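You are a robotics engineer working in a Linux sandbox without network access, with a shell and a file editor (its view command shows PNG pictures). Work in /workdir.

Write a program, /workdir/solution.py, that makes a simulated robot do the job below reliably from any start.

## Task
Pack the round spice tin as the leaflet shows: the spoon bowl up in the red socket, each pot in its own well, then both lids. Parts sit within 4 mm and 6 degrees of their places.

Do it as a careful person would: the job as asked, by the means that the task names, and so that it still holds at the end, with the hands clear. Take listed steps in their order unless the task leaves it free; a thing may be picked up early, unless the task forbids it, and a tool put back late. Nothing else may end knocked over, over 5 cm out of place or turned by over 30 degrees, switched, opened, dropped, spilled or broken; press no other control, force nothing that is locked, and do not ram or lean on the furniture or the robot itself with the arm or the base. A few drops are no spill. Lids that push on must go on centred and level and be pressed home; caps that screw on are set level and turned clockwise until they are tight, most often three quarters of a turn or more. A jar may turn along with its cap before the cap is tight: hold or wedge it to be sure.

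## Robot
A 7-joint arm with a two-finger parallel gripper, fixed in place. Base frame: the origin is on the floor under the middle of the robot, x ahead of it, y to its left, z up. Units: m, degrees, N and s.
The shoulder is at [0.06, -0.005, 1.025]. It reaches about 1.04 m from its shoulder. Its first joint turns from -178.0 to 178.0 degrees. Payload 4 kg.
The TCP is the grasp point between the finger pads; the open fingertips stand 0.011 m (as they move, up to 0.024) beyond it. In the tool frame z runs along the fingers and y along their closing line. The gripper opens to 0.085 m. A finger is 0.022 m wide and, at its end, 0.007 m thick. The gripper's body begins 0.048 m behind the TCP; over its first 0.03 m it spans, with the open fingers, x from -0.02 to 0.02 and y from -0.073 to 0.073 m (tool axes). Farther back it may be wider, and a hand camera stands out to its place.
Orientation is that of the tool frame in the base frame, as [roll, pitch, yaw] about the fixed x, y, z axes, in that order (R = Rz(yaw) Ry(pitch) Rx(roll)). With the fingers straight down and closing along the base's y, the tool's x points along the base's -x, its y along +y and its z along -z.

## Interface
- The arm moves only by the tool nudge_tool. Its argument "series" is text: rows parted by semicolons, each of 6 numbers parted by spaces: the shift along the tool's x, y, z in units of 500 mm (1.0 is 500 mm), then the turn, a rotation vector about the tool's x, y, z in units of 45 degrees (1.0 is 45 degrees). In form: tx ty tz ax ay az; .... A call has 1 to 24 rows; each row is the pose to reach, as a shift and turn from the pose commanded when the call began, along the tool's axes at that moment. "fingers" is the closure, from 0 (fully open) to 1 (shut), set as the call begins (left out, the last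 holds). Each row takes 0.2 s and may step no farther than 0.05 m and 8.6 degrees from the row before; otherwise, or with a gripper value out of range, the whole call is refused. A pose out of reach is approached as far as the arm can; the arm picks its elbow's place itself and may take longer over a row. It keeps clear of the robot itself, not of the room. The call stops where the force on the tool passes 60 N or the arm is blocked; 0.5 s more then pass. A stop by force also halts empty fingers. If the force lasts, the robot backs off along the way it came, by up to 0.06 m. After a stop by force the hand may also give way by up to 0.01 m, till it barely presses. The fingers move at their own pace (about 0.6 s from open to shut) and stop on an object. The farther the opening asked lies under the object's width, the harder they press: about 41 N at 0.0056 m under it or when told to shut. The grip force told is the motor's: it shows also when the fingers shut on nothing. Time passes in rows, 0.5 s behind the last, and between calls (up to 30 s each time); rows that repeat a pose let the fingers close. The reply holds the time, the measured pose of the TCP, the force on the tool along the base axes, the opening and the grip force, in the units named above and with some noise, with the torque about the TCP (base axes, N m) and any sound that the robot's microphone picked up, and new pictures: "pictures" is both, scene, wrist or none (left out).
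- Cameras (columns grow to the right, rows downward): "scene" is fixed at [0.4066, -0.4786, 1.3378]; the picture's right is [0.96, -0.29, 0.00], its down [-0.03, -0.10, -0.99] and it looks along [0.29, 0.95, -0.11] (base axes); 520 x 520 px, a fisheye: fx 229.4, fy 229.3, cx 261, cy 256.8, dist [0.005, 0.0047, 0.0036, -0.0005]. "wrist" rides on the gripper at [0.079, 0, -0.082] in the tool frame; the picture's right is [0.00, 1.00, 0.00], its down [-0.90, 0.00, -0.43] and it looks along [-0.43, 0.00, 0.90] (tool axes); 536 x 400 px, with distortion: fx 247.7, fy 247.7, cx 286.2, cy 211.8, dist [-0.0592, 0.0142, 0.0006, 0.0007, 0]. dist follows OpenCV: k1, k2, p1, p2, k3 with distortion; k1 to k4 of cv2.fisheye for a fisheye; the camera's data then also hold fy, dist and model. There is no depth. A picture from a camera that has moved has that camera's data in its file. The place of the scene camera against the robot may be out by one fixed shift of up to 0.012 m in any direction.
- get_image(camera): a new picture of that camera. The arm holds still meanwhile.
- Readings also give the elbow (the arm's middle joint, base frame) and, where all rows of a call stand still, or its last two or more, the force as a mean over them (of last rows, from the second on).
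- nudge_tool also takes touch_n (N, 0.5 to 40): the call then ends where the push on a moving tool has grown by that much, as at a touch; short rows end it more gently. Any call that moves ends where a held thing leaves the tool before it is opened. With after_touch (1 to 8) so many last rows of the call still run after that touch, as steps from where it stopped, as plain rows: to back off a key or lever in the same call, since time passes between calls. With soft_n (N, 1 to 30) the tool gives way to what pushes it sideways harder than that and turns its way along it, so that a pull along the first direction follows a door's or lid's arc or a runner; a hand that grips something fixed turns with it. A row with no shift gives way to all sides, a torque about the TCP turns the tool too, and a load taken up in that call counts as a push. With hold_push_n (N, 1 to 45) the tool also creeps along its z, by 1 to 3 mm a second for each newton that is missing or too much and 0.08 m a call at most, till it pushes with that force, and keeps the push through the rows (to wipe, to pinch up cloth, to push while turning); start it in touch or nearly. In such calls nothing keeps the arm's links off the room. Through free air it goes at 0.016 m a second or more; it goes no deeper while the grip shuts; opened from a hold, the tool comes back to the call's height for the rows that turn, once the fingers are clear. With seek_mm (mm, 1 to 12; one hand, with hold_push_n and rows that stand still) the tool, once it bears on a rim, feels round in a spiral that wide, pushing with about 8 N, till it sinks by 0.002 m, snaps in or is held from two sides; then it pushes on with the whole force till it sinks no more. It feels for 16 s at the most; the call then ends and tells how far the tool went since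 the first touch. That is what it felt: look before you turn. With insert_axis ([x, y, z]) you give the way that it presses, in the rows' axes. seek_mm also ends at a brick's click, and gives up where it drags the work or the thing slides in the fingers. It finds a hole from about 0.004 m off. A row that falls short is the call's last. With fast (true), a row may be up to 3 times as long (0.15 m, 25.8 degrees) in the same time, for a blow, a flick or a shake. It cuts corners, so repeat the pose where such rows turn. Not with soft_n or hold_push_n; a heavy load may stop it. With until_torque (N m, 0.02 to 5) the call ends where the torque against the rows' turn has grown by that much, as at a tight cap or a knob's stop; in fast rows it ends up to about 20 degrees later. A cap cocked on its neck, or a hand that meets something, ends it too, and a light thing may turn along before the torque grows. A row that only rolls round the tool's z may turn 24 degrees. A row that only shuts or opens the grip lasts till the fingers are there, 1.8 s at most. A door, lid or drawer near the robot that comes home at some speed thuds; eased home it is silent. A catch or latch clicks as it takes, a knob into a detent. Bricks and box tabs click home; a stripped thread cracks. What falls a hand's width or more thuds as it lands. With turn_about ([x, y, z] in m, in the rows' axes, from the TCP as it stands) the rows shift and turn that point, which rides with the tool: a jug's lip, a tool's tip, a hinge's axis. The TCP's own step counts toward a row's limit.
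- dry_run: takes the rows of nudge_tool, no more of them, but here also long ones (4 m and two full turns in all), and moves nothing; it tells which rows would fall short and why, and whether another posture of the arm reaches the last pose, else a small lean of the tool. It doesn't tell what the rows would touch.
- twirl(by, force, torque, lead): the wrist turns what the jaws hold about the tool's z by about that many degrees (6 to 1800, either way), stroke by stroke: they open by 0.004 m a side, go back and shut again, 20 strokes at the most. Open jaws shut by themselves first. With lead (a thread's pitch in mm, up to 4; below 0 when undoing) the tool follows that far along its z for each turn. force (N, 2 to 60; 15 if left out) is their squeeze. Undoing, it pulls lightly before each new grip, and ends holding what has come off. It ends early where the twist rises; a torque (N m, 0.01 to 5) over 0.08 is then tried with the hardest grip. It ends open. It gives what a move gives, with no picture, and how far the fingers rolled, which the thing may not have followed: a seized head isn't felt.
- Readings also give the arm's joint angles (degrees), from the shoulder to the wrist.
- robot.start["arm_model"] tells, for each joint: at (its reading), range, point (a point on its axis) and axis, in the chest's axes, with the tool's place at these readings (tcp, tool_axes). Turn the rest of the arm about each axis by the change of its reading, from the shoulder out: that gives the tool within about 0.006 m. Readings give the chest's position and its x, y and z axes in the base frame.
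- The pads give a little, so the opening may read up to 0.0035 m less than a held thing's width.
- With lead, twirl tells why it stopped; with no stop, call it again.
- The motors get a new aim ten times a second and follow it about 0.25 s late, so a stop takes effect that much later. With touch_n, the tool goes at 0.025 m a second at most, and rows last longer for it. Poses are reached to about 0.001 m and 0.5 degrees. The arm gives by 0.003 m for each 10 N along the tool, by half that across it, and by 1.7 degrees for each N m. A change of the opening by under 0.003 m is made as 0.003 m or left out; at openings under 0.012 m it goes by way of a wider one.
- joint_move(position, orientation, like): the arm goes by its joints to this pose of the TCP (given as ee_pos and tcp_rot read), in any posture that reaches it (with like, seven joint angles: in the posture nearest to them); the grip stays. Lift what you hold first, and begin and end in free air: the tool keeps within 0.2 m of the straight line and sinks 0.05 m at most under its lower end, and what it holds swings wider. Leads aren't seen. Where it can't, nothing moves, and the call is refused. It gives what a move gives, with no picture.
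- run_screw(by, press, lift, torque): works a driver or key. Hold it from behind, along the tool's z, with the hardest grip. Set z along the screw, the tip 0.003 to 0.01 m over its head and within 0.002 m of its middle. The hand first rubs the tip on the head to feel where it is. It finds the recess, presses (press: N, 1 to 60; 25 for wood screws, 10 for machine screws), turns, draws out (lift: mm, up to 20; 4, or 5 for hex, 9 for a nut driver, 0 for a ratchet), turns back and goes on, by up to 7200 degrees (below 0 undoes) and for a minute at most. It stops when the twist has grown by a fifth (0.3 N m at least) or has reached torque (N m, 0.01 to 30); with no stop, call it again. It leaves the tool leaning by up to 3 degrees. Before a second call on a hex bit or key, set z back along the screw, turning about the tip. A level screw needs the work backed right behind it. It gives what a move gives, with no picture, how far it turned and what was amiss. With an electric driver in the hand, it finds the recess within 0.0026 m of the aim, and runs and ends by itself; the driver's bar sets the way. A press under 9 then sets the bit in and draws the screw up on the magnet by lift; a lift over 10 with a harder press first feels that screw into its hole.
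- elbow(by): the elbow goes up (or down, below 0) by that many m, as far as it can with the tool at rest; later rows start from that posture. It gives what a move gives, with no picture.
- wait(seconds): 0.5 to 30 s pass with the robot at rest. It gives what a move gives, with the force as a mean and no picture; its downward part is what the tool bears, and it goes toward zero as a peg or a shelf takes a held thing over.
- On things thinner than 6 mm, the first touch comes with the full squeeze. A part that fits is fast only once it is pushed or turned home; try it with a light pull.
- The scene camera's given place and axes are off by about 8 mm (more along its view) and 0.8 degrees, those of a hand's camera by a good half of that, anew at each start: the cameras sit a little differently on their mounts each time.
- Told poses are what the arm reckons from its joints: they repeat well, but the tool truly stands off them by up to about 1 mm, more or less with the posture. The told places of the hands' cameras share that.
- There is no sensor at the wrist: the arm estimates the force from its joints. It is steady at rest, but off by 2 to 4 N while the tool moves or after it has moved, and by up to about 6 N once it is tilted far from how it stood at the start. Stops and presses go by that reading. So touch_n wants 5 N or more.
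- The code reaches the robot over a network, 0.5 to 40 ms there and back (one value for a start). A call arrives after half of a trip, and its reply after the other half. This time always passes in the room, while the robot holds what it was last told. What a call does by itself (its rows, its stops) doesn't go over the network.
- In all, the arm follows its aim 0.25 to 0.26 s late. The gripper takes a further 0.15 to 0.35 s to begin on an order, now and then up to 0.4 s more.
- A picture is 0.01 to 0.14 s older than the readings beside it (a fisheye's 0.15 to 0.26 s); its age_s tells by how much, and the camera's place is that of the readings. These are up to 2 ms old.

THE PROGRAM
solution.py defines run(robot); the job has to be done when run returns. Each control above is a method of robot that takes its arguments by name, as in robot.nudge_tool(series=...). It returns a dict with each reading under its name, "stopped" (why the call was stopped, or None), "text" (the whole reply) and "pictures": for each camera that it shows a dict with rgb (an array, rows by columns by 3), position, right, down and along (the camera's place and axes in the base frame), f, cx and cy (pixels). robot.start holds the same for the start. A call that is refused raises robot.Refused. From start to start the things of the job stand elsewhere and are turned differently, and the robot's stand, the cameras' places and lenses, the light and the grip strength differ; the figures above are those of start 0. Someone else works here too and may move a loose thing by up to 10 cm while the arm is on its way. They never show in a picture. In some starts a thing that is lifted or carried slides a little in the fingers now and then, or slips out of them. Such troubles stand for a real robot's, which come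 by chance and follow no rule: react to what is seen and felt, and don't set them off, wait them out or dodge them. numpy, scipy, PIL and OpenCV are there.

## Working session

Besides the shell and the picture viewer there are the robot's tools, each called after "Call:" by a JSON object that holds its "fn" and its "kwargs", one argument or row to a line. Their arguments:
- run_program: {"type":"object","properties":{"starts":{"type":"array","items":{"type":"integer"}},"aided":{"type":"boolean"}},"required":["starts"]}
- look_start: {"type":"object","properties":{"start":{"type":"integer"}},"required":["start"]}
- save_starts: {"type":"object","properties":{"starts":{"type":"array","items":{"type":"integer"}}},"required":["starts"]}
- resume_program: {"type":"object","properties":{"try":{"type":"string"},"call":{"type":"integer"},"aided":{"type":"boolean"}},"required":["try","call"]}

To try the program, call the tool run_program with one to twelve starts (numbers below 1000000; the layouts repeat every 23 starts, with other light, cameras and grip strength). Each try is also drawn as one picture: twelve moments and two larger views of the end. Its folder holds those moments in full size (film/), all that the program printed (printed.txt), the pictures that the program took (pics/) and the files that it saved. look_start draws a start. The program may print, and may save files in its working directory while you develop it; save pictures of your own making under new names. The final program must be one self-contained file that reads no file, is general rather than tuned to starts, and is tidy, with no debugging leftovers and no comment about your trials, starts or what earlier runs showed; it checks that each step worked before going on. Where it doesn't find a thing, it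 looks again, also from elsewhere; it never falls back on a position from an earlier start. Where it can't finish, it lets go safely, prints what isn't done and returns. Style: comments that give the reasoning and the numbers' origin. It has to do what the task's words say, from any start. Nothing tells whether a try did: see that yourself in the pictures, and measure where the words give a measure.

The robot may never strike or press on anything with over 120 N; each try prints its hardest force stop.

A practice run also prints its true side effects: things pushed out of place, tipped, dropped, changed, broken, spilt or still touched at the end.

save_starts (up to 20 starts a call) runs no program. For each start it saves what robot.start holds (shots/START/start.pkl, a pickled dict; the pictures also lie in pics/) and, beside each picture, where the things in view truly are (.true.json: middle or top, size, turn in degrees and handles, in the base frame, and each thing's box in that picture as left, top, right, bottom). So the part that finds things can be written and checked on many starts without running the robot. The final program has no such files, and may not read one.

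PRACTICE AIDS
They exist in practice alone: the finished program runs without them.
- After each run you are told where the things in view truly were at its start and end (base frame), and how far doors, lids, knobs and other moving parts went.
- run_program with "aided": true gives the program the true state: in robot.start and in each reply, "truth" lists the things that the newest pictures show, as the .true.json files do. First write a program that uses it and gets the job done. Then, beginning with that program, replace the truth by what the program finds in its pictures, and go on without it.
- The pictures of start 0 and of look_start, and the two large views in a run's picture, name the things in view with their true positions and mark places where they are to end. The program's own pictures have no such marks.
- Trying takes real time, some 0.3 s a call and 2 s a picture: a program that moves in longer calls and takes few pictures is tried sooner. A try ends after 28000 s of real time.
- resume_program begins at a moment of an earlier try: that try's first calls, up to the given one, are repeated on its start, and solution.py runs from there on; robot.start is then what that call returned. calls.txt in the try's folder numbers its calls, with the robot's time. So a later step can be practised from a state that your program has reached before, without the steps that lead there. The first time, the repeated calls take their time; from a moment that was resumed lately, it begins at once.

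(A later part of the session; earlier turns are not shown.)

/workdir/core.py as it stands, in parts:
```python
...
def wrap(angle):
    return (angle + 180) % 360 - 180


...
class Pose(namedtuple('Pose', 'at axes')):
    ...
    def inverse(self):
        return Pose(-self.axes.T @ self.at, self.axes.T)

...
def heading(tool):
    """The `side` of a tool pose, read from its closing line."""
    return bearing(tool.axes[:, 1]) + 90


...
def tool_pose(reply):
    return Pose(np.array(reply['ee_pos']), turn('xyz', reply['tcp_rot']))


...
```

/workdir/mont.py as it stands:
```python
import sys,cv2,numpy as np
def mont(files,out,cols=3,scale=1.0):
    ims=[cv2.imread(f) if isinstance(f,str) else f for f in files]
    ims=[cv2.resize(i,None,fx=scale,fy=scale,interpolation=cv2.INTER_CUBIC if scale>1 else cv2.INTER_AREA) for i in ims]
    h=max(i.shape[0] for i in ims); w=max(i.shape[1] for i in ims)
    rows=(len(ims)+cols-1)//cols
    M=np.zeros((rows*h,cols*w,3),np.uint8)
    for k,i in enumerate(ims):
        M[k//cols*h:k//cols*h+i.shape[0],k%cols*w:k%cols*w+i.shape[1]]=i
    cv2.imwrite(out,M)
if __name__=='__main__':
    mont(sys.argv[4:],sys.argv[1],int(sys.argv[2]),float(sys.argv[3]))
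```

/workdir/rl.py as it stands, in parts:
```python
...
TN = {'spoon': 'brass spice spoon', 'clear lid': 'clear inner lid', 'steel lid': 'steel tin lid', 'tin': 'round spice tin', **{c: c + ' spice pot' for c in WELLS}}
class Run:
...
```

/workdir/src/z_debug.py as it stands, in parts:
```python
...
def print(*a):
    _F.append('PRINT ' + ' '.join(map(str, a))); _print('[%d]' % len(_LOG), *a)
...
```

```bash
cd /workdir && grep -h RES runs/015_*/full.txt | sort -k2,3 | cut -c5-
```

```text
0.7 -1.5 x -0.2 y 0.7 tilt 0 yaw -3 bowl [0.9 0.2]
0.7 -1.5 x 0.1 y -1.5 tilt 2 yaw -2 bowl [ 1.2 -1.1]
0.7 -1.5 x 0.7 y 0.9 tilt 0 yaw -2 bowl [1.1 0.6]
0.7 -1.5 x 0.8 y 2.4 tilt 4 yaw -15 bowl [1.4 2.9]
0.7 -1.5 x 0.9 y -0.1 tilt 0 yaw -3 bowl [ 1.5 -0.6]
0.7 -1.5 x 1.3 y -0.4 tilt 0 yaw -4 bowl [ 2.  -0.1]
0.7 0.0 x -1.1 y -1.1 tilt 4 yaw -3 bowl [-0.8 -2.2]
0.7 0.0 x 0.2 y -0.2 tilt 0 yaw -5 bowl [1.1 0.6]
0.7 0.0 x 0.7 y 0.7 tilt 0 yaw -2 bowl [ 2.  -0.1]
0.7 0.0 x 0.9 y 0.7 tilt 0 yaw -3 bowl [ 2.  -0.1]
0.7 0.0 x 0.9 y 1.4 tilt 0 yaw -11 bowl [1.9 0.1]
0.7 0.0 x 1.1 y -0.6 tilt 0 yaw -4 bowl [1.6 0.3]
1.5 -1.5 x 0.1 y 0.9 tilt 2 yaw -3 bowl [1.2 1.5]
1.5 -1.5 x 0.7 y 0.8 tilt 0 yaw -1 bowl [1.4 0.4]
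1.5 -1.5 x 1.1 y -0.0 tilt 0 yaw -3 bowl [ 1.5 -0.4]
1.5 -1.5 x 1.5 y 1.6 tilt 0 yaw -2 bowl [1.9 0.1]
1.5 0.0 x -0.2 y -0.7 tilt 1 yaw -16 bowl [ 1.5 -1. ]
1.5 0.0 x 0.8 y 0.7 tilt 0 yaw -1 bowl [ 1.8 -0.1]
1.5 0.0 x 1.3 y -0.2 tilt 0 yaw -3 bowl [ 2.3 -0.2]
1.5 0.0 x 1.4 y -0.1 tilt 0 yaw -2 bowl [ 2.2 -0.5]
1.5 0.0 x 1.8 y 0.8 tilt 0 yaw -2 bowl [2.1 0.3]
2.3 -1.5 x -0.9 y 0.3 tilt 4 yaw -3 bowl [-1.3  1.7]
2.3 -1.5 x 0.5 y 0.8 tilt 0 yaw -3 bowl [1.6 0.4]
2.3 -1.5 x 0.6 y -0.3 tilt 2 yaw -3 bowl [1.3 0.8]
2.3 -1.5 x 1.0 y 0.8 tilt 1 yaw -3 bowl [2.  0.4]
2.3 -1.5 x 1.2 y -0.2 tilt 0 yaw -2 bowl [ 1.7 -0.4]
2.3 -1.5 x 1.2 y 1.4 tilt 0 yaw -9 bowl [ 1.4 -0.2]
2.3 -1.5 x 1.4 y -0.2 tilt 0 yaw 0 bowl [ 2.3 -0.5]
2.3 0.0 x 0.9 y -0.6 tilt 0 yaw -2 bowl [1.9 0. ]
2.3 0.0 x 1.0 y -1.4 tilt 0 yaw 0 bowl [ 2.2 -0.8]
2.3 0.0 x 1.0 y 0.8 tilt 0 yaw -4 bowl [2.2 0.1]
2.3 0.0 x 1.3 y -0.2 tilt 0 yaw -2 bowl [ 2.2 -0.5]
2.3 0.0 x 1.4 y 1.5 tilt 0 yaw -5 bowl [ 1.8 -0.1]
2.3 0.0 x 1.8 y 0.9 tilt 0 yaw 0 bowl [2.5 0.1]
```

```bash
cd /workdir && for s in 2 13 17; do echo == $s; grep -B17 "PRINT" runs/015_start$s/full.txt | cut -c1-170; done; grep -h "grip>fingers" runs/015_*/full.txt | grep -o "gap[0-9.]*" | sort | uniq -c | tr '\n' ' '
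```

```text
== 2
92 pick>feel t193.6 [0.6018, 0.1917, 0.8593] gap27.9 F[0.3, -1.2, 0.2]   
93 pick>grip>fingers t195.7 [0.6018, 0.1917, 0.8593] gap15.5 F[0.3, -1.4, 0.2]   
94 pick>lift>move t197.6 [0.602, 0.1913, 0.9639] gap15.5 F[-0.6, 0.9, -0.1]   
95 place>line_up>move t198.7 [0.6023, 0.1916, 0.9628] gap15.5 F[-0.2, 1.5, -1.1]   PIC
      fit follow_load 0.56 [-0.  -0.1 -1.7] [ 0.4 -0.6  0. ]
   follow_load spoon True [ 1.7  0.2 -0.8] tilt 1/1
      fit follow_tin 0.81 [-0.2 -0.1 -0.1] [0. 0. 0.]
   follow_tin True [0.2 0.5 0.4] tilt 0/0
96 place>move t199.7 [0.6013, 0.1903, 0.9645] gap15.5 F[-0.3, 1.5, -0.5]   
97 place><lambda>>feel t204.8 [0.6015, 0.1915, 0.8892] gap15.5 F[-0.3, -1.6, 1.3]   
98 place>move t205.9 [0.6016, 0.1914, 0.8895] gap15.5 F[-0.2, -1.6, 1.3]   PIC
      fit follow_load 0.65 [-0.  -0.8  0.8] [ 1.3 -1.2 -0. ]
   follow_load spoon True [ 1.3  0.7 -0.2] tilt 1/1
      fit follow_tin 0.81 [ 0.2  0.1 -0.2] [0. 0. 0.]
   follow_tin True [0.4 0.5 0.4] tilt 0/0
99 place>move t206.9 [0.6018, 0.1888, 0.8862] gap15.5 F[0.0, -2.0, 0.7]   
100 place><lambda>>feel t209.2 [0.6019, 0.1895, 0.8602] gap4.7 F[3.0, -0.7, 1.5]   
PRINT 5 it slipped out of the fingers
== 13
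42 place>let_go>fingers t99.1 [0.5112, 0.1968, 0.8601] gap23.2 F[-1.5, -0.5, 0.0]   
43 place>let_go>lift>move t100.7 [0.5118, 0.1967, 0.9226] gap23.2 F[-1.2, -1.7, -1.5]   
44 move t102.6 [0.5117, 0.1969, 0.9228] gap85.2 F[1.0, -0.7, -0.7]   PIC
      fit follow_tin 0.83 [ 0.1  0.1 -0.2] [0. 0. 0.]
   follow_tin True [-0.4 -0.8  0.1] tilt 0/0
      fit in_place 0.59 [ 1.  -0.8  0. ] [ 0.  0. -3.]
   in_place spoon True [-0.7 -1.1  0.1] tilt 0/2
RES 2.3 -1.5 x 0.6 y -0.3 tilt 2 yaw -3 bowl [1.3 0.8]
   plan_grasp spoon lean 5 twist -24 gap 0.028
45 pick>move t104.0 [0.5114, 0.1967, 0.9631] gap28.4 F[-2.2, -1.5, 1.3]   
46 pick>move t105.5 [0.5115, 0.1965, 0.8892] gap28.4 F[-0.1, -1.3, 0.3]   PIC
      fit confirm 0.59 [ 0.1 -0.   0. ] [ 0.   0.  -0.9]
   confirm spoon True [-0.6 -1.2  0.1] tilt 0/2
47 pick>move t106.5 [0.5115, 0.1966, 0.8816] gap28.4 F[-0.9, -1.4, -0.3]   
48 pick>feel t108.7 [0.5119, 0.1972, 0.8591] gap28.4 F[-0.3, -2.6, 1.1]   
49 pick>grip>fingers t110.8 [0.5118, 0.1971, 0.8591] gap16.0 F[-0.7, -1.9, -1.0]   
50 pick>lift>move t112.7 [0.512, 0.1974, 0.9637] gap0.0 F[-1.4, -2.4, -0.5] stopped in row 7: the held thing left the tool; the commanded pose is now the measured one  
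PRINT 2 it slipped out of the fingers
== 17
   orient_tin True [-0.1 -0.6  0.1] tilt 0/0 yaw -90.0/-90.0
   find spoon True [-0.4  1.2  0.1] tilt 0/2
   find red True [-0.3  0.7 -0.9] tilt 0/0
   find clear lid True [-0.4  0.6  2.4] tilt 0/0
   find steel lid True [-0.  -0.   0.5] tilt 0/0
13 pick>locate>look_down>move t47.8 [0.6124, -0.1162, 0.9825] gap85.2 F[0.9, -1.5, -1.3]   PIC
   find spoon True [-0.3  1.1  0.1] tilt 0/2
   plan_grasp spoon lean 5 twist 11 gap 0.038
14 pick>move t49.6 [0.6744, -0.1284, 0.9624] gap38.4 F[0.7, -0.1, 2.0]   
15 pick>move t51.1 [0.6752, -0.1276, 0.8897] gap38.4 F[1.0, 0.7, 1.9]   PIC
      fit confirm 0.38 [-0.8 -2.   0. ] [0. 0. 1.]
   confirm spoon True [-1.1 -0.9  0.1] tilt 0/2
16 pick>move t52.1 [0.6749, -0.1302, 0.8818] gap38.4 F[1.7, -0.8, 0.3]   
17 pick>feel t54.2 [0.6736, -0.1296, 0.8585] gap38.4 F[0.6, 2.3, 1.1]   
18 pick>grip>fingers t56.2 [0.6736, -0.1296, 0.8586] gap14.8 F[0.7, 2.4, 1.4]   
19 pick>lift>move t58.1 [0.6736, -0.1292, 0.9629] gap14.8 F[-0.2, 1.0, -2.0]   
20 place>line_up>move t60.0 [0.5453, 0.0233, 0.9621] gap2.9 F[0.0, 0.3, 0.4]   PIC
PRINT 0 it slipped out of the fingers
      1 gap14.3       1 gap14.8       8 gap14.9       2 gap15.5       1 gap15.7       9 gap15.9      11 gap16.0       4 gap16.1 
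```

```bash
cd /workdir && cat > t12.py <<'E'
from rl import *
import sys
for d in sorted(sum([glob.glob('/workdir/runs/%s*'%a) for a in sys.argv[1:]],[])):
    R=Run(d.split('/')[-1]); print(d[-8:]); out=''; t0=None
    for i,l in enumerate(R.L):
        r=l[2]; T=tool_pose(r); t=[t for t in r.get('truth',[]) if t['name']==TN['spoon']]
        if 'grip>' in l[3]:
            t0=r['time_s']; q=T.inverse()(t[0]['centre'])*1000
            out='  gap %.1f F%.0f lean %.0f padx %.1f y %.1f z %.1f yaw0 %.1f |'%(1000*r['finger_gap'],r['finger_force'],np.degrees(np.arcsin(T.axes[2,0])),q[0]-(q[2]-19)*0-18*np.sin(np.arcsin(T.axes[2,0]))*-1,q[1],q[2],wrap(t[0]['yaw']+90-heading(T)))
        elif t0 and r.get('pictures') and t:
            out+=' t%.0f y%.1f g%.1f'%(r['time_s']-t0,wrap(t[0]['yaw']+90-heading(T)),1000*r['finger_gap'])
            if r['finger_gap']>0.02 or r['finger_gap']<0.01: print(out); t0=None; out=''
            if 'check' in l[3]: break
    if out: print(out)
E
python t12.py 015
```

```text
5_start1
  gap 15.9 F37 lean -0 padx -5.6 y -0.3 z 37.1 yaw0 -0.9 | t4 y-1.0 g15.9 t11 y-1.5 g15.9 t20 y-2.0 g85.3
  gap 15.9 F36 lean -5 padx -4.7 y 0.3 z 37.2 yaw0 -2.6 | t3 y-2.6 g15.9 t10 y-3.2 g15.9 t19 y-3.1 g85.3
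  gap 15.9 F37 lean -5 padx -4.5 y -0.6 z 37.3 yaw0 -2.2 | t3 y-2.8 g15.9 t10 y-2.7 g15.9 t19 y-3.9 g85.3
  gap 15.9 F37 lean -5 padx -4.9 y 0.5 z 38.1 yaw0 -2.4 | t3 y-2.8 g15.9 t10 y-2.7 g15.9 t19 y-2.8 g85.3
  gap 15.9 F37 lean -5 padx -3.8 y 0.2 z 37.4 yaw0 -1.3 | t3 y-1.6 g15.9 t10 y-1.6 g15.9 t19 y-1.8 g85.3
  gap 15.9 F37 lean -5 padx -3.9 y 0.6 z 37.4 yaw0 -0.8 | t3 y-0.7 g15.9 t10 y-0.7 g15.9 t19 y-1.2 g85.3
  gap 15.9 F37 lean -5 padx -3.4 y 0.5 z 37.3 yaw0 -1.3 | t3 y-0.8 g15.9 t10 y-0.9 g15.9 t19 y-0.9 g85.3
  gap 15.9 F36 lean -5 padx -4.7 y 0.2 z 38.2 yaw0 -0.2 | t3 y-0.7 g15.9 t10 y-0.6 g15.9 t19 y-0.6 g85.3
  gap 15.9 F36 lean -5 padx -4.4 y 0.8 z 38.5 yaw0 -0.2 | t3 y0.3 g15.9 t10 y0.3 g15.9 t19 y0.7 g85.3
_start10
  gap 16.0 F32 lean -5 padx -5.0 y -0.4 z 37.9 yaw0 -0.4 | t4 y-1.1 g16.0 t11 y-1.0 g16.0 t20 y-0.1 g85.1
  gap 16.0 F32 lean -5 padx -4.4 y 0.4 z 38.3 yaw0 -3.6 | t3 y-4.1 g16.0 t10 y-3.6 g16.0 t19 y-5.5 g84.8
  gap 16.0 F32 lean -5 padx -5.2 y -0.7 z 38.1 yaw0 -3.3 | t3 y-3.8 g16.0 t10 y-3.8 g16.0 t19 y-3.9 g85.1
  gap 16.0 F31 lean -5 padx -4.9 y 0.1 z 37.8 yaw0 -2.9 | t3 y-2.9 g16.0 t10 y-2.9 g16.0 t19 y-3.3 g85.1
  gap 16.0 F32 lean -5 padx -5.2 y 0.1 z 37.6 yaw0 -1.9 | t3 y-1.9 g16.0 t10 y-2.9 g16.0 t19 y-3.2 g85.1
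  gap 16.0 F32 lean -5 padx -5.5 y 0.0 z 37.7 yaw0 -1.3 | t3 y-1.8 g16.0 t10 y-1.9 g16.0 t19 y-1.8 g85.1
  gap 16.0 F32 lean -5 padx -4.8 y 0.7 z 37.9 yaw0 -2.3 | t3 y-1.8 g16.0 t10 y-1.9 g16.0 t19 y-1.9 g84.8
  gap 16.0 F32 lean -5 padx -5.7 y 0.6 z 38.3 yaw0 -1.5 | t3 y-1.5 g16.0 t10 y-1.8 g16.0 t19 y-2.8 g85.1
  gap 15.7 F32 lean -0 padx -5.8 y 1.6 z 37.8 yaw0 -2.3 | t3 y-1.8 g15.7 t10 y-1.8 g15.7 t19 y-3.4 g85.1
_start13
  gap 16.0 F24 lean -5 padx -3.6 y -0.5 z 38.3 yaw0 -0.2 | t4 y-0.6 g16.0 t11 y-0.6 g16.0 t20 y-0.2 g84.8
  gap 16.0 F24 lean -5 padx -4.6 y -0.7 z 38.4 yaw0 -1.4 | t3 y-1.4 g16.0 t10 y-1.3 g16.0 t19 y-2.5 g85.2
  gap 16.0 F24 lean -5 padx -5.2 y -0.6 z 37.5 yaw0 -1.9 |
_start17
  gap 14.8 F43 lean -5 padx -4.0 y -0.6 z 36.9 yaw0 -1.3 | t4 y-91.2 g2.9
5_start2
  gap 16.1 F30 lean -5 padx -4.0 y -0.5 z 38.3 yaw0 -1.6 | t7 y-1.3 g16.1 t14 y-2.4 g16.1 t23 y-2.4 g85.3
  gap 15.5 F30 lean -5 padx -3.6 y -0.2 z 37.1 yaw0 -3.7 | t3 y-3.2 g15.5 t10 y-3.6 g15.5 t19 y-3.7 g85.3
  gap 16.1 F30 lean -0 padx -5.6 y -1.3 z 38.2 yaw0 -2.1 | t3 y-2.1 g16.1 t10 y-2.5 g16.1 t19 y-4.5 g85.3
  gap 16.1 F30 lean -5 padx -5.0 y -0.7 z 39.1 yaw0 -2.5 | t3 y-3.4 g16.1 t10 y-3.4 g16.1 t19 y-2.7 g84.9
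  gap 16.1 F30 lean -5 padx -4.1 y 0.1 z 37.8 yaw0 -0.4 | t3 y-0.2 g16.1 t10 y-1.3 g16.1 t19 y-16.3 g85.3
  gap 15.5 F30 lean -5 padx -4.5 y 0.1 z 37.7 yaw0 -11.7 | t3 y-12.4 g15.5 t10 y-12.9 g15.5
5_start9
  gap 14.9 F43 lean -5 padx -5.3 y 0.5 z 37.2 yaw0 -3.0 | t4 y-2.3 g14.9 t11 y-3.3 g14.9 t20 y-3.2 g84.9
  gap 14.9 F43 lean -5 padx -4.7 y 0.4 z 37.3 yaw0 -3.0 | t3 y-3.0 g14.9 t10 y-2.6 g14.9 t19 y-3.2 g84.9
  gap 14.9 F43 lean -5 padx -4.8 y 0.9 z 37.8 yaw0 -2.6 | t3 y-2.6 g14.9 t10 y-2.7 g14.9 t19 y-2.6 g84.9
  gap 14.9 F42 lean -5 padx -4.3 y 1.2 z 37.6 yaw0 -2.1 | t3 y-2.1 g14.9 t10 y-2.1 g14.9 t19 y-2.2 g84.9
  gap 14.9 F43 lean -5 padx -4.9 y 0.4 z 37.7 yaw0 -2.7 | t3 y-2.2 g14.9 t10 y-2.2 g14.9 t19 y-2.2 g85.3
  gap 14.9 F43 lean -5 padx -4.0 y 1.1 z 38.2 yaw0 -3.4 | t3 y-2.9 g14.9 t10 y-3.4 g14.9 t19 y-5.1 g85.3
  gap 14.9 F43 lean -5 padx -5.4 y 1.3 z 37.5 yaw0 -6.6 | t3 y-7.0 g14.9 t10 y-7.0 g14.9 t19 y-9.0 g84.9
  gap 14.9 F42 lean -5 padx -5.6 y 1.7 z 37.8 yaw0 -7.5 | t3 y-6.9 g14.9 t10 y-7.9 g14.9 t19 y-11.0 g85.3
  gap 14.3 F43 lean -5 padx -4.2 y 1.8 z 37.6 yaw0 -10.6 | t3 y-10.9 g14.3 t10 y-10.9 g14.3 t19 y-14.9 g85.3
```

```bash
cd /workdir && ls && cat mk.sh && cat src/a_base.py src/b_vision.py
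```

```text
S.pkl
aided.py
ba.py
base.py
cal.py
col.py
core.py
dev.py
ed.py
explore1.py
lay.pkl
logs.py
m2.pkl
mk.sh
mont.py
mounts.pkl
pics
prof.py
rl.py
runs
shots
sm.py
solution.py
sp.py
src
start0
sweep.py
sweep2.py
t1.py
t10.py
t11.py
t12.py
t2.py
t3.py
t4.py
t5.py
t6.py
t7.py
t8.py
t9.py
v
x_spoon.py
#!/bin/sh
cd /workdir; cat src/[a-f]_*.py > core.py
if [ "$1" = final ]; then cp core.py solution.py; else cat core.py src/z_debug.py $1 > solution.py; fi
python -c "import solution"; wc -l core.py
"""Packs the round spice tin as its leaflet shows: the spoon, the seven pots, then both lids.

All seeing is done with the hand camera. It first calibrates its own mount; things are then found
by fitting their known outlines to the pictures' edges, and pots are told apart by colour. Each part
is looked at before the grasp, in the hand and in its place, and is lowered by touch. A step that
fails is repeated from a new look.

Lengths are in m and angles in degrees. The parts' sizes were measured in calibrated close-ups.
"""
import copy
import itertools
from collections import namedtuple

import cv2
import numpy as np
from scipy.optimize import least_squares, linear_sum_assignment
from scipy.spatial.transform import Rotation

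UP = np.array([0.0, 0.0, 1.0])


class Trouble(Exception):
    """A step did not work out."""


# ---------------------------------------------------------------------------------------- geometry

def wrap(angle):
    return (angle + 180) % 360 - 180


def unit(angle):
    """Level unit vector(s) at that angle from x."""
    a = np.radians(angle)
    return np.stack([np.cos(a), np.sin(a), np.zeros_like(a)], -1)


def bearing(v):
    return np.degrees(np.arctan2(v[1], v[0]))


def level(v):
    """Length of the level part."""
    return np.linalg.norm(np.asarray(v)[..., :2], axis=-1)


def turn(axes, angles):
    return Rotation.from_euler(axes, angles, degrees=True).as_matrix()


def rotvec(matrix):
    return Rotation.from_matrix(matrix).as_rotvec(degrees=True)


def spin(vector):
    return Rotation.from_rotvec(vector, degrees=True).as_matrix()


class Pose(namedtuple('Pose', 'at axes')):
    """A point and three axes (the matrix's columns)."""

    def __call__(self, points):
        return self.at + np.asarray(points) @ self.axes.T

    def __matmul__(self, other):
        return Pose(self(other.at), self.axes @ other.axes)

    def inverse(self):
        return Pose(-self.axes.T @ self.at, self.axes.T)

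    def shifted(self, by):
        return Pose(self.at + by, self.axes)

    def at_height(self, z):
        return Pose(np.r_[self.at[:2], z], self.axes)

    @property
    def tilt(self):
        return np.degrees(np.arccos(np.clip(self.axes[2, 2], -1, 1)))


def upright(at, yaw=0.0):
    return Pose(np.array(at, float), turn('z', yaw))


# ----------------------------------------------------------------------------------- the arm's build

SHOULDER = np.array([0.06, -0.005, 1.025])
UPPER_ARM, FOREARM, WRIST_TO_TCP = 0.4208, 0.3143, 0.3095       # from the robot's arm model
CAMERA = np.array([0.077, 0.0, -0.082])                         # in the tool frame; for aiming only
CAMERA_TILT = 25.4                                              # toward the fingers
OPEN = 0.085
RELEASE = 0.007                                                 # how much wider than a thing they open to let go


def attitude(side, lean):
    """Tool axes with the camera toward `side` and the fingers tipped that way by `lean`."""
    return turn('z', side) @ turn('y', -lean) @ np.diag([1.0, -1.0, -1.0])


def heading(tool):
    """The `side` of a tool pose, read from its closing line."""
    return bearing(tool.axes[:, 1]) + 90


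def azimuth(point):
    return bearing(point - SHOULDER)


def twist(tool):
    """The heading against the arm's plane, which is about the last joint's angle."""
    return wrap(heading(tool) - azimuth(tool.at))


def reachable(tool):
    """Whether the arm gets there elbow up, not quite stretched and with the wrist bent under 110.

    The upper arm has to lean forward: when it stands upright, the shoulder may flip over.
    """
    wrist = tool.at - WRIST_TO_TCP * tool.axes[:, 2] - SHOULDER
    far = np.linalg.norm(wrist)
    if not 0.3 < far < UPPER_ARM + FOREARM - 0.013:
        return False
    out = wrist / far
    along = (UPPER_ARM ** 2 - FOREARM ** 2 + far ** 2) / (2 * far)
    elbow = along * out + np.sqrt(UPPER_ARM ** 2 - along ** 2) * (UP - out * out[2]) / level(out)
    return (elbow @ unit(bearing(wrist)) > UPPER_ARM * np.sin(np.radians(5))
            and (wrist - elbow) @ tool.axes[:, 2] > FOREARM * np.cos(np.radians(110)))


def nearest(tool, allowed):
    """That pose, drawn in toward the robot or pushed out as little as it takes to be allowed."""
    out = unit(azimuth(tool.at))
    others = (tool.shifted(sign * far * out) for far in np.arange(0, 0.2, 0.005) for sign in (-1, 1))
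    return next(filter(allowed, others), tool)


def fingertip(gap):
    """How far the tips stand beyond the TCP: 11 mm when open, more as their 57 mm links swing in."""
    return 0.011 + np.sqrt(0.0571 ** 2 - (0.0376 - (OPEN - gap) / 2) ** 2) - 0.0437


def finger_pieces(gap):
    """The fingers at this opening as convex pieces, each as its corners in the tool frame."""
    y, z = gap / 2, fingertip(gap)
    pieces = [(0.0110, [(y, z), (y + 0.007, z), (y + 0.009, z - 0.038), (y, z - 0.038)]),
              (0.0140, [(y + 0.008, z - 0.030), (y + 0.031, z - 0.046), (y + 0.031, z - 0.056),
                        (y + 0.003, z - 0.050)]),
              (0.0195, [(y + 0.002, z - 0.040), (y + 0.015, z - 0.040), (0.024, -0.078), (0.006, -0.078)]),
              (0.0140, [(y + 0.018, z - 0.047), (y + 0.031, z - 0.047), (0.073, -0.072), (0.04, -0.09)])]
    return [np.array([(x, sign * py, pz) for py, pz in profile for x in (-half, half)])
            for half, profile in pieces for sign in (1, -1)]


def hand_points(gap):
    """Points all over the fingers, the wrist and the camera, for keeping clear of things."""
    fingers = [np.linspace(c, np.roll(c, 2, 0), 8).reshape(-1, 3) for c in finger_pieces(gap)]
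    wrist = [0.045 * unit(np.arange(0.0, 360, 20)) + z * UP for z in np.arange(-0.075, -0.3, -0.02)]
    camera = CAMERA + list(itertools.product((-0.02, 0, 0.02), (-0.03, 0, 0.03), (-0.03, -0.01, 0.01)))
    return np.concatenate(fingers + wrist + [camera])


# ------------------------------------------------------------------------------------------ seeing

BOARD_COLOUR = np.array([0.33, 0.44, 0.57])      # as parts of the white pot's red, green and blue


def edge_field(image, seen):
    """Per pixel: the edge's direction as a doubled-angle vector, about 1 long at a clean edge; and `seen`.

    Each edge is weighed against its surroundings and the picture's own grain, so that the faint
    outline of the clear lid counts like a glaring one, whatever the light.
    """
    image = cv2.GaussianBlur(image.astype(np.float32), (0, 0), 0.9)
    gx, gy = np.atleast_3d(cv2.Scharr(image, -1, 1, 0), cv2.Scharr(image, -1, 0, 1))
    xx, yy, xy = (gx * gx).sum(2), (gy * gy).sum(2), (gx * gy).sum(2)
    power = xx + yy
    grain = np.percentile(power[seen], 30) if seen.any() else 1.0
    weight = seen / (0.5 * power + 1.5 * cv2.GaussianBlur(power, (0, 0), 2.5) + 6 * grain + 1e-3)
    return np.dstack([(xx - yy) * weight, 2 * xy * weight, seen]).astype(np.float32)


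def tool_pose(reply):
    return Pose(np.array(reply['ee_pos']), turn('xyz', reply['tcp_rot']))


class View:
    """A picture of the hand camera. `mount` is the camera's true pose as seen from its told one."""

    def __init__(self, reply, mount, white=None):
        pic = reply['pictures']['wrist']
        self.image = np.ascontiguousarray(pic['rgb'], np.uint8)
        self.lens = np.array([[pic['f'], 0, pic['cx']], [0, pic.get('fy', pic['f']), pic['cy']], [0, 0, 1.0]])
        self.dist = np.array(pic.get('dist', np.zeros(5)), float)
        u, _, vt = np.linalg.svd(np.c_[pic['right'], pic['down'], pic['along']])    # the axes come rounded
        self.camera = Pose(np.array(pic['position']), u @ vt) @ mount
        self.tool = tool_pose(reply)
        self.fields = {}
        self.seen = np.zeros(self.image.shape[:2], bool)
        self.seen[4:-4, 4:-4] = True
        for corners in finger_pieces(reply['finger_gap']):
            self.seen &= ~self.covered(self.tool(corners))
        self.white = self.find_white(white)

    def covered(self, points):
        """The pixels within the hull of these points, and 2 more all round."""
        cover = np.zeros(self.seen.shape, np.uint8)
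        cv2.fillConvexPoly(cover, cv2.convexHull(np.round(self.project(points)).astype(np.int32)), 1)
        return cv2.dilate(cover, np.ones((5, 5), np.uint8)) > 0

    def find_white(self, known):
        """What white looks like in this light, judged by the board: the bluest thing about."""
        pixels = (cv2.blur(self.image, (5, 5))[self.seen] + 1.0) / BOARD_COLOUR
        blue = np.log(pixels[:, 2] / pixels[:, 0])
        if known is None:       # a look over the table, of which the board fills a tenth
            return np.median(pixels[blue > np.percentile(blue, 94) - 0.12], 0)
        board = np.abs(blue - np.log(known[2] / known[0])) < 0.08        # only the exposure changes
        return known * (np.median(pixels[board, 1]) / known[1] if board.mean() > 0.05 else 1)

    def variant(self, image=None, seen=None):
        other = copy.copy(self)
        other.image = self.image if image is None else image
        other.seen = self.seen if seen is None else self.seen & seen
        other.fields = {}
        return other

    def brass(self):
        """The picture as green less blue, in which the spoon stands out of the grey tin and red socket."""
        return self.variant(image=(self.image @ ([0, 100, -100] / self.white)).astype(np.float32))

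    def project(self, points):
        q = (points - self.camera.at) @ self.camera.axes
        z = np.maximum(q[..., 2], 0.005)
        x, y = q[..., 0] / z, q[..., 1] / z
        r2 = np.minimum(x * x + y * y, 4.0)     # the lens model holds only inside the picture
        k1, k2, p1, p2, k3 = self.dist
        g = 1 + r2 * (k1 + r2 * (k2 + r2 * k3))
        u = x * g + 2 * p1 * x * y + p2 * (r2 + 2 * x * x)
        v = y * g + 2 * p2 * x * y + p1 * (r2 + 2 * y * y)
        return np.stack([u * self.lens[0, 0] + self.lens[0, 2], v * self.lens[1, 1] + self.lens[1, 2]], -1)

    def rays(self, pixels):
        """Unit rays through these pixels, in the camera's axes."""
        flat = cv2.undistortPointsIter(np.asarray(pixels, float).reshape(-1, 1, 2), self.lens, self.dist,
                                       None, None, (cv2.TERM_CRITERIA_COUNT, 20, 0))[:, 0]
        rays = np.c_[flat, np.ones(len(flat))]
        return rays / np.linalg.norm(rays, axis=1, keepdims=True)

    def sample(self, points):
        """The picture's values at a two-dimensional array of points, and which of those are seen."""
        pixels = self.project(points).astype(np.float32)
        return (cv2.remap(self.image, pixels, None, cv2.INTER_LINEAR),
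                cv2.remap(self.seen.astype(np.uint8), pixels, None, cv2.INTER_NEAREST) > 0)

    def field(self, blur):
        if blur not in self.fields:
            self.fields[blur] = (cv2.GaussianBlur(self.field(0), (0, 0), blur) if blur
                                 else edge_field(self.image, self.seen))
        return self.fields[blur]


def calibrate(views):
    """How the camera truly sits on its mount, which is told only to about 10 mm and 1 degree.

    With the right mount, the rays to a speck of the room from any two arm poses meet. Also gives
    the number of ray pairs that then meet within half a pixel.
    """
    sift = cv2.SIFT_create(nfeatures=1500, contrastThreshold=0.015)
    specks = []
    for view in views:
        grey = cv2.cvtColor(view.image, cv2.COLOR_RGB2GRAY)
        grey = cv2.convertScaleAbs(grey, alpha=200 / max(np.percentile(grey, 98), 1))
        keys, marks = sift.detectAndCompute(grey, view.seen.astype(np.uint8))
        if len(keys) > 10:
            # OpenCV's SIFT doubles the picture first, which shifts its points by a quarter pixel.
            specks.append((view.camera, view.rays(np.array([k.pt for k in keys]) - 0.25), marks))
    pairs = []
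    for (one, rays, marks), (other, other_rays, other_marks) in itertools.combinations(specks, 2):
        match = np.array([(m.queryIdx, m.trainIdx) for m, n in cv2.BFMatcher().knnMatch(marks, other_marks, k=2)
                          if m.distance < 0.65 * n.distance])
        if len(match) >= 8 and np.linalg.norm(one.at - other.at) > 0.03:
            pairs.append((one, rays[match[:, 0]], other, other_rays[match[:, 1]]))

    def misses(x):
        mount = Pose(x[:3] / 1000, spin(x[3:] / 10))     # mm and tenths of a degree
        out = [x / 100]                                  # keeps a poorly shown figure near zero
        for one, rays, other, other_rays in pairs:
            one, other = one @ mount, other @ mount
            a, b = rays @ one.axes.T, other_rays @ other.axes.T
            na, nb = np.cross(other.at - one.at, a), np.cross(other.at - one.at, b)
            out.append(views[0].lens[0, 0] * (na * b).sum(1) / np.sqrt((na ** 2 + nb ** 2).sum(1)))
        return np.concatenate(out)

    x = np.zeros(6)
    for pixels in (3, 1, 0.4):
        x = least_squares(misses, x, loss='cauchy', f_scale=pixels).x
    return Pose(x[:3] / 1000, spin(x[3:] / 10)), int((np.abs(misses(x)[6:]) < 0.5).sum())


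# An outline is a list of pieces. A piece takes the eye's place in the thing's own frame and gives
# points on the edges seen from there, with their directions.

def ring(radius, z, drop=0.0, count=48, centre=(0.0, 0.0)):
    """A circle about the thing's z; on the side facing the eye it shows `drop` lower (a cylinder)."""
    normals = unit(np.arange(count) * 360.0 / count)
    points = np.r_[centre[:2], z] + radius * normals

    def piece(eye):
        facing = ((eye - points) * normals).sum(1) > 0
        return points - np.outer(facing * drop, UP), np.cross(UP, normals)
    return piece


def line(start, end, count):
    points, way = np.linspace(start, end, count), np.subtract(end, start)
    return lambda eye: (points, np.tile(way / np.linalg.norm(way), (count, 1)))


def trace(outline, eye):
    return [np.concatenate(part) for part in zip(*(piece(eye) for piece in outline))]


def support(views, outline, pose, changes=np.zeros((1, 6)), blur=0):
    """How well the pictures' edges follow the outline: 0 by chance, 0.5 to 0.8 for the real thing.

    One figure for each change of the pose (a shift and a turn, in the pose's own axes).
    """
    places, axes = pose(changes[:, :3])[:, None], (pose.axes @ spin(changes[:, 3:])).transpose(0, 2, 1)
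    total = seen = size = 0
    for view in views:
        points, ways = trace(outline, pose.inverse()(view.camera.at))
        points = places + points @ axes
        pixels = view.project(points)
        du, dv = np.moveaxis(view.project(points + 1e-4 * ways @ axes) - pixels, -1, 0)
        field = cv2.remap(view.field(blur), pixels.astype(np.float32), None, cv2.INTER_LINEAR)
        along = (field[..., 0] * (dv * dv - du * du) - field[..., 1] * 2 * du * dv) / (du * du + dv * dv + 1e-12)
        total, seen, size = total + along.sum(1), seen + field[..., 2].sum(1), size + points.shape[1]
    # A pose gains nothing by hiding: at least a quarter of the outline counts as seen.
    return total / np.maximum(seen, size / 4)


def fit(views, outline, pose, shift, turning=(0, 0, 0), blurs=(2, 2, 1, 1, 1, 0, 0, 0, 0)):
    """The pose near this one that the edges support best, and that support.

    `shift` and `turning` tell how far off it may be along and about its own axes. Poses are drawn
    round it; the best tenth is kept and drawn round again, on ever sharper edges.
    """
    rng = np.random.default_rng(0)
    scale = np.r_[np.broadcast_to(shift, 3), turning]
    mean, cover = np.zeros(6), np.eye(6)
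    for blur in blurs:
        draws = rng.multivariate_normal(mean, cover, 240) * (scale > 0)
        # Straying costs a little, or a chance edge would settle what one picture hardly shows.
        scores = support(views, outline, pose, draws * scale, blur) - 0.004 * (draws ** 2).sum(1)
        best = draws[np.argsort(-scores)[:24]]
        cover = 0.75 * (best - mean).T @ (best - mean) / len(best) + 0.1 * cover
        mean = best.mean(0)
    pose = pose @ Pose((mean * scale)[:3], spin((mean * scale)[3:]))
    return pose, float(support(views, outline, pose)[0])


def scan(views, outline, z, area, count, turns=(np.eye(3),)):
    """The `count` likeliest poses of a flat outline at height z; `area` is two opposite corners."""
    step = 0.0015
    shapes = [[part @ axes.T for part in trace(outline, axes.T @ UP)] for axes in turns]
    half = int(max(level(points).max() for points, _ in shapes) / step) + 2
    xs, ys = (np.arange(low - half * step, high + half * step, step) for low, high in zip(*area))
    grid = np.stack(np.meshgrid(xs, ys, [z], indexing='ij'), -1)[:, :, 0]
    field = cv2.GaussianBlur(sum(edge_field(*view.sample(grid)) for view in views), (0, 0), 0.8)
    scores = []
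    for points, ways in shapes:
        kernel = np.zeros((2 * half + 1, 2 * half + 1, 3), np.float32)
        cells = np.round(points[:, :2] / step).astype(int) + half
        np.add.at(kernel, tuple(cells.T), np.c_[ways[:, 0] ** 2 - ways[:, 1] ** 2,
                                                -2 * ways[:, 0] * ways[:, 1], np.ones(len(ways))])
        a, b, seen = (cv2.filter2D(field[..., k], -1, kernel[..., k]) for k in range(3))
        scores.append(((a + b) / np.maximum(seen, len(points) * max(0.6, len(views) / 4)))[half:-half, half:-half])
    best = np.max(scores, 0)
    peaks = np.argwhere((best == cv2.dilate(best, np.ones((13, 13), np.uint8))) & (best > 0.1))
    peaks = peaks[np.argsort(-best[tuple(peaks.T)])[:count]]
    return [Pose(grid[i + half, j + half], turns[np.argmax([s[i, j] for s in scores])]) for i, j in peaks]


def colour(views, points):
    """Red less green and green less blue, as parts of the three's sum; and that sum's logarithm.

    Taken from the darker half of the samples, since the lamp's glare can whiten most of a lid.
    """
    samples = np.concatenate([values[seen] / view.white for view in views for values, seen in [view.sample(points[None])]])
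    if len(samples) < len(points) / 4:
        return np.full(3, 9.0)
    r, g, b = np.median(samples[np.argsort(samples.sum(1))[:len(samples) // 2 + 1]], 0) + 0.02
    return np.array([(r - g) / (r + g + b), (g - b) / (r + g + b), np.log(r + g + b)])
```

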